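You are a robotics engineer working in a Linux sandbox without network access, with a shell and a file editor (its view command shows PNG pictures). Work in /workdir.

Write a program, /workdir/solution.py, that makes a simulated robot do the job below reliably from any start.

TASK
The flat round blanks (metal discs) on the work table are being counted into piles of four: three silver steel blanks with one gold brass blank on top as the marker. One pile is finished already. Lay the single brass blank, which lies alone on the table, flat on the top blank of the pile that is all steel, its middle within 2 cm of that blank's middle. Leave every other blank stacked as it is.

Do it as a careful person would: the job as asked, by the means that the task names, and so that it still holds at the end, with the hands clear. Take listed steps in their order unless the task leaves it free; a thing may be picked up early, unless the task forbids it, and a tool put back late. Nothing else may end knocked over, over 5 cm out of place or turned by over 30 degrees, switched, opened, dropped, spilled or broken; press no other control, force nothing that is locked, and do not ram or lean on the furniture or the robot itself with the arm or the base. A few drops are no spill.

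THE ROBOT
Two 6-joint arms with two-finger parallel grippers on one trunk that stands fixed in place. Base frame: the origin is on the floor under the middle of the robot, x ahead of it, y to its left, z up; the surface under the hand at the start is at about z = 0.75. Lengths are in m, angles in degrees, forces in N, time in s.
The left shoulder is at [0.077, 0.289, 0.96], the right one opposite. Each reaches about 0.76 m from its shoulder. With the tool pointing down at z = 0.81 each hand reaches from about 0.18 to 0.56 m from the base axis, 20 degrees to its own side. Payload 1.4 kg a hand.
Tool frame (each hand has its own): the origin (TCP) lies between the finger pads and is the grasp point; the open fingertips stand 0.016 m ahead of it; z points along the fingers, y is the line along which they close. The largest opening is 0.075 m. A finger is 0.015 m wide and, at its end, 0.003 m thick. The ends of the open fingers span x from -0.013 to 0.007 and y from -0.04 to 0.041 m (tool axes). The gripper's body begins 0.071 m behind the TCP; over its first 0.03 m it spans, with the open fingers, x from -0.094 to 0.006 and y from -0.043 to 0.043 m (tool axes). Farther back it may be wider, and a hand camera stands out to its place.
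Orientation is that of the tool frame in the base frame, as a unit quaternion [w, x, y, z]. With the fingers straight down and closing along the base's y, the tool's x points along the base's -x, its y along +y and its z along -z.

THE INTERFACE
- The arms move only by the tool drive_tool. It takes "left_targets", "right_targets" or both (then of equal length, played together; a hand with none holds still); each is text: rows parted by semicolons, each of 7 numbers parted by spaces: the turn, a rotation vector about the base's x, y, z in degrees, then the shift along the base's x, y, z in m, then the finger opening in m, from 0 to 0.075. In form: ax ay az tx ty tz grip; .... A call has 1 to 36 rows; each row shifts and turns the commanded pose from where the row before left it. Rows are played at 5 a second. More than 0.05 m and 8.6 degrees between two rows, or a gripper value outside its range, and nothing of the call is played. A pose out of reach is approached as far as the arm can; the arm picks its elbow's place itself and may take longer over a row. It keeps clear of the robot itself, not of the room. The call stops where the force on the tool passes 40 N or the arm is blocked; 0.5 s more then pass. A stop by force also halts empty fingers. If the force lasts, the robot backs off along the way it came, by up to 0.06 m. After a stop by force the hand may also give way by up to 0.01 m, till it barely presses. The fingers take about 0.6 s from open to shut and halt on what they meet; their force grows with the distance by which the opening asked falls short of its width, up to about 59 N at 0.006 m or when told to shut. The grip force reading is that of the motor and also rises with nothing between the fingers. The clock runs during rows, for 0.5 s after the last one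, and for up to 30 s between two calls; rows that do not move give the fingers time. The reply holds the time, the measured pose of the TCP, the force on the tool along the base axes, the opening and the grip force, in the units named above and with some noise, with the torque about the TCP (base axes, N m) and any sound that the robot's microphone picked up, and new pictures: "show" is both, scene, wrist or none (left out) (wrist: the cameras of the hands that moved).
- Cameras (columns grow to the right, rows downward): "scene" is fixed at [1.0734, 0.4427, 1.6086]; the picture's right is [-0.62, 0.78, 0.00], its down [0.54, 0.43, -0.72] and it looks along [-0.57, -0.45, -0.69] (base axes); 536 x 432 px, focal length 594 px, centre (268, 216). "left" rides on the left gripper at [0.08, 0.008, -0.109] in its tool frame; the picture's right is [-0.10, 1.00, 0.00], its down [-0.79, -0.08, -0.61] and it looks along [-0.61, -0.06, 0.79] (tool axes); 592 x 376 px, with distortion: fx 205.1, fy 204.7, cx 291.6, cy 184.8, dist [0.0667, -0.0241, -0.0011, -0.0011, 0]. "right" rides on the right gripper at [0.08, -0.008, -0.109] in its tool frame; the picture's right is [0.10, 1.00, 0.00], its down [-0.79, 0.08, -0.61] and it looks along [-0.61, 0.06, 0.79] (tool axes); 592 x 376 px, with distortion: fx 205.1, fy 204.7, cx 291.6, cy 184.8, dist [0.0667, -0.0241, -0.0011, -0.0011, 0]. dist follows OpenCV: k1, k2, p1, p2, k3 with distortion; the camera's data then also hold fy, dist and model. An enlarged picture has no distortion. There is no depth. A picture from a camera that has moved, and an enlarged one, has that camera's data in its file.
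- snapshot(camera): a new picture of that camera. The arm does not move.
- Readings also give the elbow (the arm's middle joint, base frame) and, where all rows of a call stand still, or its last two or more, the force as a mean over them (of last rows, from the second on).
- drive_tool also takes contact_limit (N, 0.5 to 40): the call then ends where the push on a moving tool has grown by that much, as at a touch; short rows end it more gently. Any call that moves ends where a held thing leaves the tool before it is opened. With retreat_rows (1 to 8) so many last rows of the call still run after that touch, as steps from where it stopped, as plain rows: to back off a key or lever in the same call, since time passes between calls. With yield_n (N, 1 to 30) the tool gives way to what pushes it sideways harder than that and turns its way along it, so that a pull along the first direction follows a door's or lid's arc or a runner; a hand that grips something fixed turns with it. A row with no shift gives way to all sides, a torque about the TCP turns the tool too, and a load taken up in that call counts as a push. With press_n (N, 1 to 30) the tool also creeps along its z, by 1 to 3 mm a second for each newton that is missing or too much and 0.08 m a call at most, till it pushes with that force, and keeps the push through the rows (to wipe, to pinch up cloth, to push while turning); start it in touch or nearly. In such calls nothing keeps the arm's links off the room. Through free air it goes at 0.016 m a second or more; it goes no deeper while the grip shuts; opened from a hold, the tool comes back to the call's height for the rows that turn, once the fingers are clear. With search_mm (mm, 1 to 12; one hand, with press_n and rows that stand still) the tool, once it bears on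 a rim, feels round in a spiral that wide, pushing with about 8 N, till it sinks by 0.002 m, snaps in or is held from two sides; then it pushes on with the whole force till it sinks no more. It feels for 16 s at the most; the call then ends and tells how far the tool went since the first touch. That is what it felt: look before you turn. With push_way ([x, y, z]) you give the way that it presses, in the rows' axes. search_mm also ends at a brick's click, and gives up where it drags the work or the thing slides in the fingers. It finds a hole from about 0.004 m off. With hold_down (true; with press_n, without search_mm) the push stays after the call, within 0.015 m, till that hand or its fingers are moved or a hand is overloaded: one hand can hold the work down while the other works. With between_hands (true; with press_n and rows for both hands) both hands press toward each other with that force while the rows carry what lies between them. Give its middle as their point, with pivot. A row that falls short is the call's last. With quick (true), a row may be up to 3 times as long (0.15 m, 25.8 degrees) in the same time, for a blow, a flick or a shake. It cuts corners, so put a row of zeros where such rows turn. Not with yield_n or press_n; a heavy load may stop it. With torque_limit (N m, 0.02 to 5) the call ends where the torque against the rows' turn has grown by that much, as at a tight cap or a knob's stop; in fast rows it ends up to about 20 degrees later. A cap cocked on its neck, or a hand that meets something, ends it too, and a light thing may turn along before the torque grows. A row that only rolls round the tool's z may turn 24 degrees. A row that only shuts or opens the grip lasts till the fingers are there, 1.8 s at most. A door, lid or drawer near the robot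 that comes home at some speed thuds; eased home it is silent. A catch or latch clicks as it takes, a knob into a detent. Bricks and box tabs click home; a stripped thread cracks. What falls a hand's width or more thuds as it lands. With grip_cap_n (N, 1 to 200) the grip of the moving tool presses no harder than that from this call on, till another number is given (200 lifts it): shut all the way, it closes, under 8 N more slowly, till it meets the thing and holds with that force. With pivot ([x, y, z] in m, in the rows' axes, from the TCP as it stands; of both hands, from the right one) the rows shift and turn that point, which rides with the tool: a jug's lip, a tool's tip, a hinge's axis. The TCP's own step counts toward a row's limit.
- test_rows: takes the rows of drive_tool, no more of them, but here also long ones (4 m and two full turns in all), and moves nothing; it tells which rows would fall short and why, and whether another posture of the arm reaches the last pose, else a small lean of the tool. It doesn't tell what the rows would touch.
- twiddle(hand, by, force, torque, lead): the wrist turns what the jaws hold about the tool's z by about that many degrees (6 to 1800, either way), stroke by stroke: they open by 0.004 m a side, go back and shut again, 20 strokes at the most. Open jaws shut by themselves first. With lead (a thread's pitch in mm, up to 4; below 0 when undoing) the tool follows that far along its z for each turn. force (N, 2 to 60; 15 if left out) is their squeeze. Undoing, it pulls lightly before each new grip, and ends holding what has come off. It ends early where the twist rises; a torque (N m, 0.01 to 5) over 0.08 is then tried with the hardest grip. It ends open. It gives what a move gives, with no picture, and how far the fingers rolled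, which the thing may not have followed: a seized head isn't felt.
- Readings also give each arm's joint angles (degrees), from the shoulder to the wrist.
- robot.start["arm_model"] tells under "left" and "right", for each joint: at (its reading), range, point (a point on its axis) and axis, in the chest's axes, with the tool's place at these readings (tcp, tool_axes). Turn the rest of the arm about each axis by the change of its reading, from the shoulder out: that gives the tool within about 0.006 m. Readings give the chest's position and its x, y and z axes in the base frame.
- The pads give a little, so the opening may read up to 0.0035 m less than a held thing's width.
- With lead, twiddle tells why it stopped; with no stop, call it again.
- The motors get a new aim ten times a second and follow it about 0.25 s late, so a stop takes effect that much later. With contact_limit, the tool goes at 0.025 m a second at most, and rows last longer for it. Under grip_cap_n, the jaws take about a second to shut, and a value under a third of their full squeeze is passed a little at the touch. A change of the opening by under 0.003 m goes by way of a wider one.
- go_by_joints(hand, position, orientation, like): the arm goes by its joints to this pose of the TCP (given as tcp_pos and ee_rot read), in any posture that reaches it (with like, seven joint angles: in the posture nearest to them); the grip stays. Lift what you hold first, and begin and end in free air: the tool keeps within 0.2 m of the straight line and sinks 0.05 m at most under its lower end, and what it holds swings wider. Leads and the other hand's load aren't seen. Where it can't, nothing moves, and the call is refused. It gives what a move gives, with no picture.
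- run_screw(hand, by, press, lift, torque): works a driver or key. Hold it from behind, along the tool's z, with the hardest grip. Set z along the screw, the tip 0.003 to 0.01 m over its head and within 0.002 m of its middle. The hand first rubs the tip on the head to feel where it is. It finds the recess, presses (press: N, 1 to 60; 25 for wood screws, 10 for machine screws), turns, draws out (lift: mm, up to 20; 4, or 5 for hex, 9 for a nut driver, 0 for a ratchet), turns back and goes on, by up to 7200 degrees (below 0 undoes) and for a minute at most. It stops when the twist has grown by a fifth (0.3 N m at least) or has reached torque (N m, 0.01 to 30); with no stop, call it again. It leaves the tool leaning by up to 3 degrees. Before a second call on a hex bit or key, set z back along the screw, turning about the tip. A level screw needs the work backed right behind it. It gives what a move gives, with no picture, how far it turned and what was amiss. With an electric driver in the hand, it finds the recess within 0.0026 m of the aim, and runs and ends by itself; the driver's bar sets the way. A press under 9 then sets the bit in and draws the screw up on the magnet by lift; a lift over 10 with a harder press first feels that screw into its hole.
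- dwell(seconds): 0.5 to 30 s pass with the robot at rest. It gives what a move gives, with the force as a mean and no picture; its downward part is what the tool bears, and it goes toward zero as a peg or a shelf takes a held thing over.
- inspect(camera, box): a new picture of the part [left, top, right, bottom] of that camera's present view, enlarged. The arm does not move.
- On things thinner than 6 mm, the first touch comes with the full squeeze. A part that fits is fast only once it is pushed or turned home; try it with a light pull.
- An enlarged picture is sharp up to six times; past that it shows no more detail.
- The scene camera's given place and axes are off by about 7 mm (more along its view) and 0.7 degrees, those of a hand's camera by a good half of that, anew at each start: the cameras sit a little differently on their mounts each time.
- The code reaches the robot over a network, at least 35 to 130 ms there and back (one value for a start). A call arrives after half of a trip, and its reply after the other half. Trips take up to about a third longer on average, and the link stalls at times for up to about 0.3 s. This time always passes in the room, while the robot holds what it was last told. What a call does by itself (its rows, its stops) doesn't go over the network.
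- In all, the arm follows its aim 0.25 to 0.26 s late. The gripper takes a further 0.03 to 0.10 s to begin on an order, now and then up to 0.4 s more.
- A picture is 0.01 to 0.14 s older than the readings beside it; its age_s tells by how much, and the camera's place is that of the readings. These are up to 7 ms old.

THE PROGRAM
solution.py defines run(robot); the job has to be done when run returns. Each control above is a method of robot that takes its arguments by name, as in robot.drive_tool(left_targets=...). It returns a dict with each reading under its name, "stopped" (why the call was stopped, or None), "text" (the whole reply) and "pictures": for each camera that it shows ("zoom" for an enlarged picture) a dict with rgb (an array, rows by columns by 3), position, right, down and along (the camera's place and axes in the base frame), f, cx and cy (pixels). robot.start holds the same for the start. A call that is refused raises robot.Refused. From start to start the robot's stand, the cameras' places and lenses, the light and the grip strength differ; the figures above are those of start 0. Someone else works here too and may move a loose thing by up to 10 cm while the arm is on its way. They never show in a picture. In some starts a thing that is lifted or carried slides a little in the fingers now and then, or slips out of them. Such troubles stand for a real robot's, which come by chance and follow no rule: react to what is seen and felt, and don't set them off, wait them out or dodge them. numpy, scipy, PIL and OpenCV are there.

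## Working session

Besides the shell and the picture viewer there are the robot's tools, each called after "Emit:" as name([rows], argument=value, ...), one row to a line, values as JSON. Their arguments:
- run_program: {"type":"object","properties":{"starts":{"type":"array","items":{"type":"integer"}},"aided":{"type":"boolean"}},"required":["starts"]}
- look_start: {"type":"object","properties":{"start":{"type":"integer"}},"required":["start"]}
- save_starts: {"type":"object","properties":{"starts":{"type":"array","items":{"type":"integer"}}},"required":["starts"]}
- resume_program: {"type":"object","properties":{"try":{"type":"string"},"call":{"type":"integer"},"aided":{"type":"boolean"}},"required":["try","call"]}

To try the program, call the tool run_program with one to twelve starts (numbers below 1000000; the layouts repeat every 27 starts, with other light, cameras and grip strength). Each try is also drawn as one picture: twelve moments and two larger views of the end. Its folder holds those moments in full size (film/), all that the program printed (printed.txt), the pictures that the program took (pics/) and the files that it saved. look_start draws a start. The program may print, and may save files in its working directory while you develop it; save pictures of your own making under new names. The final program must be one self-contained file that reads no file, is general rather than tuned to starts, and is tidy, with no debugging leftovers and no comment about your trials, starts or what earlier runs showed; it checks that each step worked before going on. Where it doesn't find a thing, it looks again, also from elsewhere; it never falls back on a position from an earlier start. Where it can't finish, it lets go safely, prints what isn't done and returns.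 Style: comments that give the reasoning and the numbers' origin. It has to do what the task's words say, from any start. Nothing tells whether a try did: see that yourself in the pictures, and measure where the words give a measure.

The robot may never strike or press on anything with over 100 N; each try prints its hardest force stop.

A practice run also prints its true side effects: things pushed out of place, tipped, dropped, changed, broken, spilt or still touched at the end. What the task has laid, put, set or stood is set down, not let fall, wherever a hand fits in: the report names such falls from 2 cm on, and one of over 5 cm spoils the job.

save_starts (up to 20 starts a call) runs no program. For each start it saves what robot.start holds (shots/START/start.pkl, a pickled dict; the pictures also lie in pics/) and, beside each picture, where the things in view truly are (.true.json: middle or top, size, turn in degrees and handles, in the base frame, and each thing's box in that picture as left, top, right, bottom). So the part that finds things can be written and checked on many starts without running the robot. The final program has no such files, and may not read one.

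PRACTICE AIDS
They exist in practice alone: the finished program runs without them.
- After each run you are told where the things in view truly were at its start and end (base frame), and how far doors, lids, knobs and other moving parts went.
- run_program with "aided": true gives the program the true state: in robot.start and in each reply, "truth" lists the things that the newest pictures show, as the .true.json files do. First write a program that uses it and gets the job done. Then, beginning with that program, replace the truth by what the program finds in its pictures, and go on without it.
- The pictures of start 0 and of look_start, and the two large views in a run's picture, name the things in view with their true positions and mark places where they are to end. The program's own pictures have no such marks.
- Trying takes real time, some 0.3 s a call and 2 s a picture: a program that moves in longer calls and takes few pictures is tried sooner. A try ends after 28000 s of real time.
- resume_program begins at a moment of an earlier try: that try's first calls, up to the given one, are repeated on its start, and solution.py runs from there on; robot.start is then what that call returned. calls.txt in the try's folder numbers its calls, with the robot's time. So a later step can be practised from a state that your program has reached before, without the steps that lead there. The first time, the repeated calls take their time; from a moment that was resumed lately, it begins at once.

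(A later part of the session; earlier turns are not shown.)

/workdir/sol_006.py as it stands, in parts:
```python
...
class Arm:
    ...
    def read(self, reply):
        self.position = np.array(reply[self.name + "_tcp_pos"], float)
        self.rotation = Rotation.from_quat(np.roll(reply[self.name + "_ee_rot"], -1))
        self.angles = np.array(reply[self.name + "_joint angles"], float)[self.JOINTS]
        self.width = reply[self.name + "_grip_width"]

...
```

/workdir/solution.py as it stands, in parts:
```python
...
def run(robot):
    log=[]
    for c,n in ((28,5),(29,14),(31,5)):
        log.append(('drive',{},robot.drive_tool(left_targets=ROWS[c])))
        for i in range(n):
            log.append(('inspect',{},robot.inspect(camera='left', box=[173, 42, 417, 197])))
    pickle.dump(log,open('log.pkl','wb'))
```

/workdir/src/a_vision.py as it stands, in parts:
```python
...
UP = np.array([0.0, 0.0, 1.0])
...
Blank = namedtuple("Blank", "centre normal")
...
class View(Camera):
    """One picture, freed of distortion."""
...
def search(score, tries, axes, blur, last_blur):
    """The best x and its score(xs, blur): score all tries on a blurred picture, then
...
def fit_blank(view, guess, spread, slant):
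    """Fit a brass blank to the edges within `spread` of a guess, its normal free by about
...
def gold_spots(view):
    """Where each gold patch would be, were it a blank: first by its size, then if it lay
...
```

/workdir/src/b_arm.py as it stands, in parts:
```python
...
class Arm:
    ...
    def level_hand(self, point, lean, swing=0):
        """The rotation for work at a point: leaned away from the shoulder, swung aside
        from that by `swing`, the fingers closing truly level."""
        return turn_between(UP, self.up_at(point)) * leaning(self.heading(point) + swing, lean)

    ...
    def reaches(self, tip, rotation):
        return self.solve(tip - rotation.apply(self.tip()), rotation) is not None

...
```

Emit:
resume_program(try="006_start7", call=27)

```text
start 7: the program ran to its end; ended at 52 s after 27 calls; force stops 0; side effects: none; picture: runs/008_start7/film.png
truly, at the start (base frame, m): brass blank middle [0.516, -0.021, 0.756], turned -135.0 degrees; steel blank middle [0.651, 0.085, 0.779], turned -135.0 degrees; steel blank middle [0.651, 0.085, 0.767], turned -135.0 degrees; steel blank middle [0.651, 0.085, 0.756], turned -135.0 degrees; gauge probe middle [0.506, -0.414, 0.975], slid to 0.0 (shut 0.0, open 0.11); white measure button middle [0.414, -0.372, 0.776], slid to -0.0 (shut 0.0, open 0.004); second table drawer middle [0.561, 0.038, 0.63], slid to 0.0 (shut 0.0, open 0.34); green wheel button middle [0.332, -0.467, 0.814], slid to -0.0 (shut 0.0, open 0.004); red stop button middle [0.294, -0.506, 0.814], slid to -0.0 (shut 0.0, open 0.004); third table drawer middle [0.21, -0.314, 0.63], slid to 0.0 (shut 0.0, open 0.34)
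truly, at the end (base frame, m): brass blank middle [0.649, 0.084, 0.791], turned -120.0 degrees; steel blank middle [0.651, 0.085, 0.779], turned -135.0 degrees; steel blank middle [0.651, 0.085, 0.767], turned -135.0 degrees; steel blank middle [0.651, 0.085, 0.756], turned -135.0 degrees; second table drawer middle [0.561, 0.038, 0.63], slid to 0.0 (shut 0.0, open 0.34); green wheel button middle [0.332, -0.467, 0.814], slid to -0.0 (shut 0.0, open 0.004); gauge probe middle [0.506, -0.414, 0.975], slid to 0.0 (shut 0.0, open 0.11); brass blank middle [0.863, 0.127, 0.791], turned -135.0 degrees; aluminium bearing housing middle [0.806, -0.056, 0.775], turned -117.0 degrees; steel blank middle [0.863, 0.127, 0.779], turned -135.0 degrees; steel blank middle [0.863, 0.127, 0.767], turned -135.0 degrees; white measure button middle [0.414, -0.372, 0.776], slid to -0.0 (shut 0.0, open 0.004); red stop button middle [0.294, -0.506, 0.814], slid to -0.0 (shut 0.0, open 0.004); steel blank middle [0.863, 0.127, 0.756], turned -135.0 degrees; blue cycle button middle [0.255, -0.544, 0.814], slid to -0.0 (shut 0.0, open 0.004); yellow reset button middle [0.296, -0.586, 0.814], slid to -0.0 (shut 0.0, open 0.004)
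truly, parts that move: gauge probe slides from 0 (shut) to 110 (open) mm: 0 at the start, 0 to 0 on the way, 0 at the end; white measure button slides from 0 (shut) to 4 (open) mm: -0 at the start, -0 to -0 on the way, -0 at the end; second table drawer slides from 0 (shut) to 340 (open) mm: 0 at the start, 0 to 0 on the way, 0 at the end; green wheel button slides from 0 (shut) to 4 (open) mm: -0 at the start, -0 to -0 on the way, -0 at the end; red stop button slides from 0 (shut) to 4 (open) mm: -0 at the start, -0 to -0 on the way, -0 at the end; third table drawer slides from 0 (shut) to 340 (open) mm: 0 at the start, 0 to 0 on the way, 0 at the end; blue cycle button slides from 0 (shut) to 4 (open) mm: -0 at the start, -0 to -0 on the way, -0 at the end; yellow reset button slides from 0 (shut) to 4 (open) mm: -0 at the start, -0 to -0 on the way, -0 at the end
```

```bash
cd /workdir && cp sol_006.py solution.py && python3 - <<'EOF'
import pickle, numpy as np, cv2
exec(open('src/a_vision.py').read())
log=pickle.load(open('/workdir/runs/008_start7/log.pkl','rb'))
for m,k,r in log:
    if m=='inspect':
        p=r['pictures']['zoom']; v=View(p)
        s=sorted(gold_spots(v), key=lambda s: np.linalg.norm(s[0]-[.66,.07,.8]))[0][0]
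        b,sc=fit_blank(v,Blank(s,UP),0.005,7)
        print('   ',(b.centre*1e3).round(1), np.degrees(b.normal[:2]).round(1), round(sc,2), np.round(p['position'],4), p['age_s'])
    else: print(r['clock'], r['left_tcp_pos'], r['left_joint angles'], r['left_force'])
EOF
```

```text
45.2 [0.6469, 0.0777, 0.8332] [19.9, 71.5, 0.0, 30.1, 42.5, 87.1, 0.5] [-9.3, 2.9, -0.6]
    [669.3  68.9 806. ] [-3.9  2. ] 0.53 [0.5305 0.133  0.8745] 0.032
    [669.5  68.7 806. ] [-3.3  2.9] 0.52 [0.5305 0.133  0.8746] 0.02
    [669.3  68.9 806.1] [-3.3  2.8] 0.54 [0.5305 0.133  0.8746] 0.02
    [669.3  68.8 806.1] [-3.3  3. ] 0.55 [0.5305 0.133  0.8746] 0.03
    [669.3  68.8 806.1] [-3.3  3. ] 0.53 [0.5305 0.133  0.8746] 0.041
47.6 [0.6222, 0.0872, 0.8456] [19.9, 58.4, 0.0, 52.8, 32.6, 87.0, 0.5] [10.5, -3.7, 0.9]
    [646.9  76.  783.1] [0.2 1.9] 0.51 [0.5054 0.1424 0.886 ] 0.046
    [649.4  75.5 786.9] [-0.6  1.4] 0.51 [0.5055 0.1424 0.8861] 0.046
    [653.6  74.3 791.4] [-1.4  2.1] 0.53 [0.5054 0.1424 0.886 ] 0.023
    [656.1  73.8 795.5] [-1.7  2.4] 0.53 [0.5054 0.1424 0.8861] 0.034
    [658.4  73.2 799.3] [-2.   2.7] 0.54 [0.5054 0.1424 0.8861] 0.044
    [662.2  72.1 804.2] [-3.2  3. ] 0.52 [0.5053 0.1424 0.886 ] 0.032
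    [662.6  72.  805.7] [-3.6  2.5] 0.54 [0.504  0.1427 0.8848] 0.042
    [663.9  71.7 806.4] [-4.2  2.1] 0.54 [0.5037 0.1428 0.8845] 0.029
    [663.4  71.9 806.7] [-3.9  2.2] 0.53 [0.5037 0.1428 0.8845] 0.04
    [663.5  71.9 806.6] [-3.9  2.3] 0.53 [0.5037 0.1428 0.8845] 0.027
    [663.8  71.7 806.5] [-4.2  2.1] 0.53 [0.5037 0.1428 0.8845] 0.037
    [663.4  72.  806.8] [-3.7  2.6] 0.53 [0.5037 0.1429 0.8845] 0.048
    [663.   72.1 807. ] [-3.   3.2] 0.53 [0.5037 0.1429 0.8845] 0.025
    [663.3  72.  806.7] [-3.9  2.2] 0.53 [0.5037 0.1429 0.8845] 0.035
50.8 [0.5976, 0.096, 0.8522] [19.9, 50.7, 0.0, 65.6, 27.9, 87.0, 0.5] [7.6, -1.7, -0.3]
    [663.5  73.1 807.9] [-4.1  1.7] 0.52 [0.4813 0.1512 0.8937] 0.024
    [663.4  73.  807.9] [-3.7  2.4] 0.52 [0.4813 0.1512 0.8937] 0.034
    [663.4  73.  807.9] [-4.  2.] 0.51 [0.4813 0.1512 0.8937] 0.044
    [663.5  72.9 807.8] [-3.7  2.3] 0.51 [0.4813 0.1512 0.8937] 0.022
    [663.4  73.  807.9] [-3.9  2.4] 0.51 [0.4813 0.1512 0.8937] 0.042
```

```bash
cd /workdir && python3 - <<'EOF'
import pickle, numpy as np
log=pickle.load(open('/workdir/runs/006_start7/log.pkl','rb'))
r=np.array([x.split() for x in log[29][1]['left_targets'].split(';')],float)
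half=np.repeat(np.c_[r[1:-1,:6]/2,r[1:-1,6]],2,axis=0)
rows=';'.join(' '.join('%.6f'%v for v in x) for x in np.vstack([r[:1],half,r[-1:]]))
open('solution.py','w').write('''import pickle
def run(robot):
    log=[('drive',{},robot.drive_tool(left_targets=%r))]
    for i in range(8):
        log.append(('inspect',{},robot.inspect(camera='left', box=[173, 42, 417, 197])))
    pickle.dump(log,open('log.pkl','wb'))
''' % rows)
EOF
```

```text
(no output)
```

Emit:
resume_program(try="006_start7", call=28)

```text
start 7: the program ran to its end; ended at 49 s after 9 calls; force stops 0; side effects: none; picture: runs/009_start7/film.png
truly, at the start (base frame, m): brass blank middle [0.516, -0.021, 0.756], turned -135.0 degrees; steel blank middle [0.651, 0.085, 0.779], turned -135.0 degrees; steel blank middle [0.651, 0.085, 0.767], turned -135.0 degrees; steel blank middle [0.651, 0.085, 0.756], turned -135.0 degrees; gauge probe middle [0.506, -0.414, 0.975], slid to 0.0 (shut 0.0, open 0.11); white measure button middle [0.414, -0.372, 0.776], slid to -0.0 (shut 0.0, open 0.004); second table drawer middle [0.561, 0.038, 0.63], slid to 0.0 (shut 0.0, open 0.34); green wheel button middle [0.332, -0.467, 0.814], slid to -0.0 (shut 0.0, open 0.004); red stop button middle [0.294, -0.506, 0.814], slid to -0.0 (shut 0.0, open 0.004); third table drawer middle [0.21, -0.314, 0.63], slid to 0.0 (shut 0.0, open 0.34)
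truly, at the end (base frame, m): brass blank middle [0.649, 0.084, 0.791], turned -120.0 degrees; steel blank middle [0.651, 0.085, 0.779], turned -135.0 degrees; steel blank middle [0.651, 0.085, 0.767], turned -135.0 degrees; steel blank middle [0.651, 0.085, 0.756], turned -135.0 degrees; second table drawer middle [0.561, 0.038, 0.63], slid to 0.0 (shut 0.0, open 0.34); brass blank middle [0.863, 0.127, 0.791], turned -135.0 degrees; aluminium bearing housing middle [0.806, -0.056, 0.775], turned -117.0 degrees; steel blank middle [0.863, 0.127, 0.779], turned -135.0 degrees; steel blank middle [0.863, 0.127, 0.767], turned -135.0 degrees; steel blank middle [0.863, 0.127, 0.756], turned -135.0 degrees; green wheel button middle [0.332, -0.467, 0.814], slid to -0.0 (shut 0.0, open 0.004); gauge probe middle [0.506, -0.414, 0.975], slid to 0.0 (shut 0.0, open 0.11); white measure button middle [0.414, -0.372, 0.776], slid to -0.0 (shut 0.0, open 0.004); red stop button middle [0.294, -0.506, 0.814], slid to -0.0 (shut 0.0, open 0.004); blue cycle button middle [0.255, -0.544, 0.814], slid to -0.0 (shut 0.0, open 0.004); rusty spigot middle [0.905, -0.056, 0.765], turned -135.0 degrees
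truly, parts that move: gauge probe slides from 0 (shut) to 110 (open) mm: 0 at the start, 0 to 0 on the way, 0 at the end; white measure button slides from 0 (shut) to 4 (open) mm: -0 at the start, -0 to -0 on the way, -0 at the end; second table drawer slides from 0 (shut) to 340 (open) mm: 0 at the start, 0 to 0 on the way, 0 at the end; green wheel button slides from 0 (shut) to 4 (open) mm: -0 at the start, -0 to -0 on the way, -0 at the end; red stop button slides from 0 (shut) to 4 (open) mm: -0 at the start, -0 to -0 on the way, -0 at the end; third table drawer slides from 0 (shut) to 340 (open) mm: 0 at the start, 0 to 0 on the way, 0 at the end; blue cycle button slides from 0 (shut) to 4 (open) mm: -0 at the start, -0 to -0 on the way, -0 at the end
```

```bash
cd /workdir && cp sol_006.py solution.py && cat > t_settle.py <<'EOF'
import pickle, numpy as np, cv2, sys
exec(open('src/a_vision.py').read())
log=pickle.load(open('/workdir/runs/%s/log.pkl'%sys.argv[1],'rb'))
for m,k,r in log:
    if m=='inspect':
        p=r['pictures']['zoom']; v=View(p)
        s=sorted(gold_spots(v), key=lambda s: np.linalg.norm(s[0]-[.66,.07,.8]))[0][0]
        b,sc=fit_blank(v,Blank(s,UP),0.005,7)
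        print('   ',(b.centre*1e3).round(1), np.degrees(b.normal[:2]).round(1), round(sc,2), np.round(p['position'],4), p['age_s'])
    else: print(r['clock'], r['left_tcp_pos'], r['left_joint angles'], r['left_force'])
EOF
python3 t_settle.py 009_start7
```

```text
47.9 [0.6233, 0.0871, 0.8455] [19.9, 58.7, 0.0, 52.4, 32.7, 87.2, 0.5] [10.6, -4.3, 0.1]
    [663.2  72.1 806.4] [-3.9  2.4] 0.54 [0.5049 0.1431 0.8845] 0.03
    [663.5  72.1 806.8] [-4.1  2.4] 0.53 [0.5049 0.1431 0.8844] 0.018
    [663.   72.2 807.1] [-3.8  2.6] 0.53 [0.5049 0.1431 0.8844] 0.028
    [663.4  72.1 806.9] [-4.   2.3] 0.51 [0.5049 0.1431 0.8844] 0.038
    [663.4  72.  806.8] [-3.8  2.5] 0.53 [0.5049 0.1431 0.8844] 0.049
    [663.9  71.8 806.6] [-4.2  2.5] 0.52 [0.5049 0.1431 0.8844] 0.026
    [663.4  72.  806.9] [-4.1  2.4] 0.53 [0.5049 0.1431 0.8844] 0.036
    [663.8  71.8 806.6] [-4.   2.4] 0.53 [0.5048 0.1431 0.8844] 0.024
```

```bash
cd /workdir && cat > t_reach.py <<'EOF'
import pickle, numpy as np, sys
for f in ('a_vision','b_arm','c_job'): exec(open('src/%s.py'%f).read())
class R: start=pickle.load(open('shots/0/start.pkl','rb'))
job=Job(R); arm=job.arms['left']
for z,name in ((TABLE_Z+HOVER,'hover'),(TABLE_Z+PILE_HEIGHT+0.009,'pile')):
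    out=[]
    for lean in (30,35,40,44,46,48,50,52,55,60):
        r=0.5
        while True:
            p=np.r_[arm.shoulder[:2]+r*np.array([np.cos(-.45),np.sin(-.45)]),z]
            if not arm.reaches(p,arm.level_hand(p,lean)): break
            r+=0.001
        out.append('%d:%.0f'%(lean,r*1e3))
    print(name,*out)
for nm,pile in (('A',(.651,.014)),('B',(.651,.085)),('C',(.615,.049))):
    print(nm,[round(np.linalg.norm(pile-a.shoulder[:2])*1e3) for a in job.arms.values()])
EOF
python3 t_reach.py; for s in 3 6 9; do grep -h 'fit_pile' runs/006_start$s/notes.txt | python3 -c "
import sys,re,numpy as np
print([round(np.hypot(*(np.array(re.search(r'\[(.*?)\]',l)[1].split(),float)[:2]-[77,289]))) for l in sys.stdin])"; done
```

```text
hover 30:610 35:632 40:653 44:669 46:677 48:685 50:692 52:699 55:709 60:725
pile 30:606 35:629 40:651 44:667 46:675 48:683 50:691 52:698 55:709 60:725
A [657, 669]
B [629, 705]
C [609, 656]
[633, 637, 644, 642, 643, 640]
[629, 631, 635, 638, 641, 639]
[638, 634, 634, 634, 633, 629]
```

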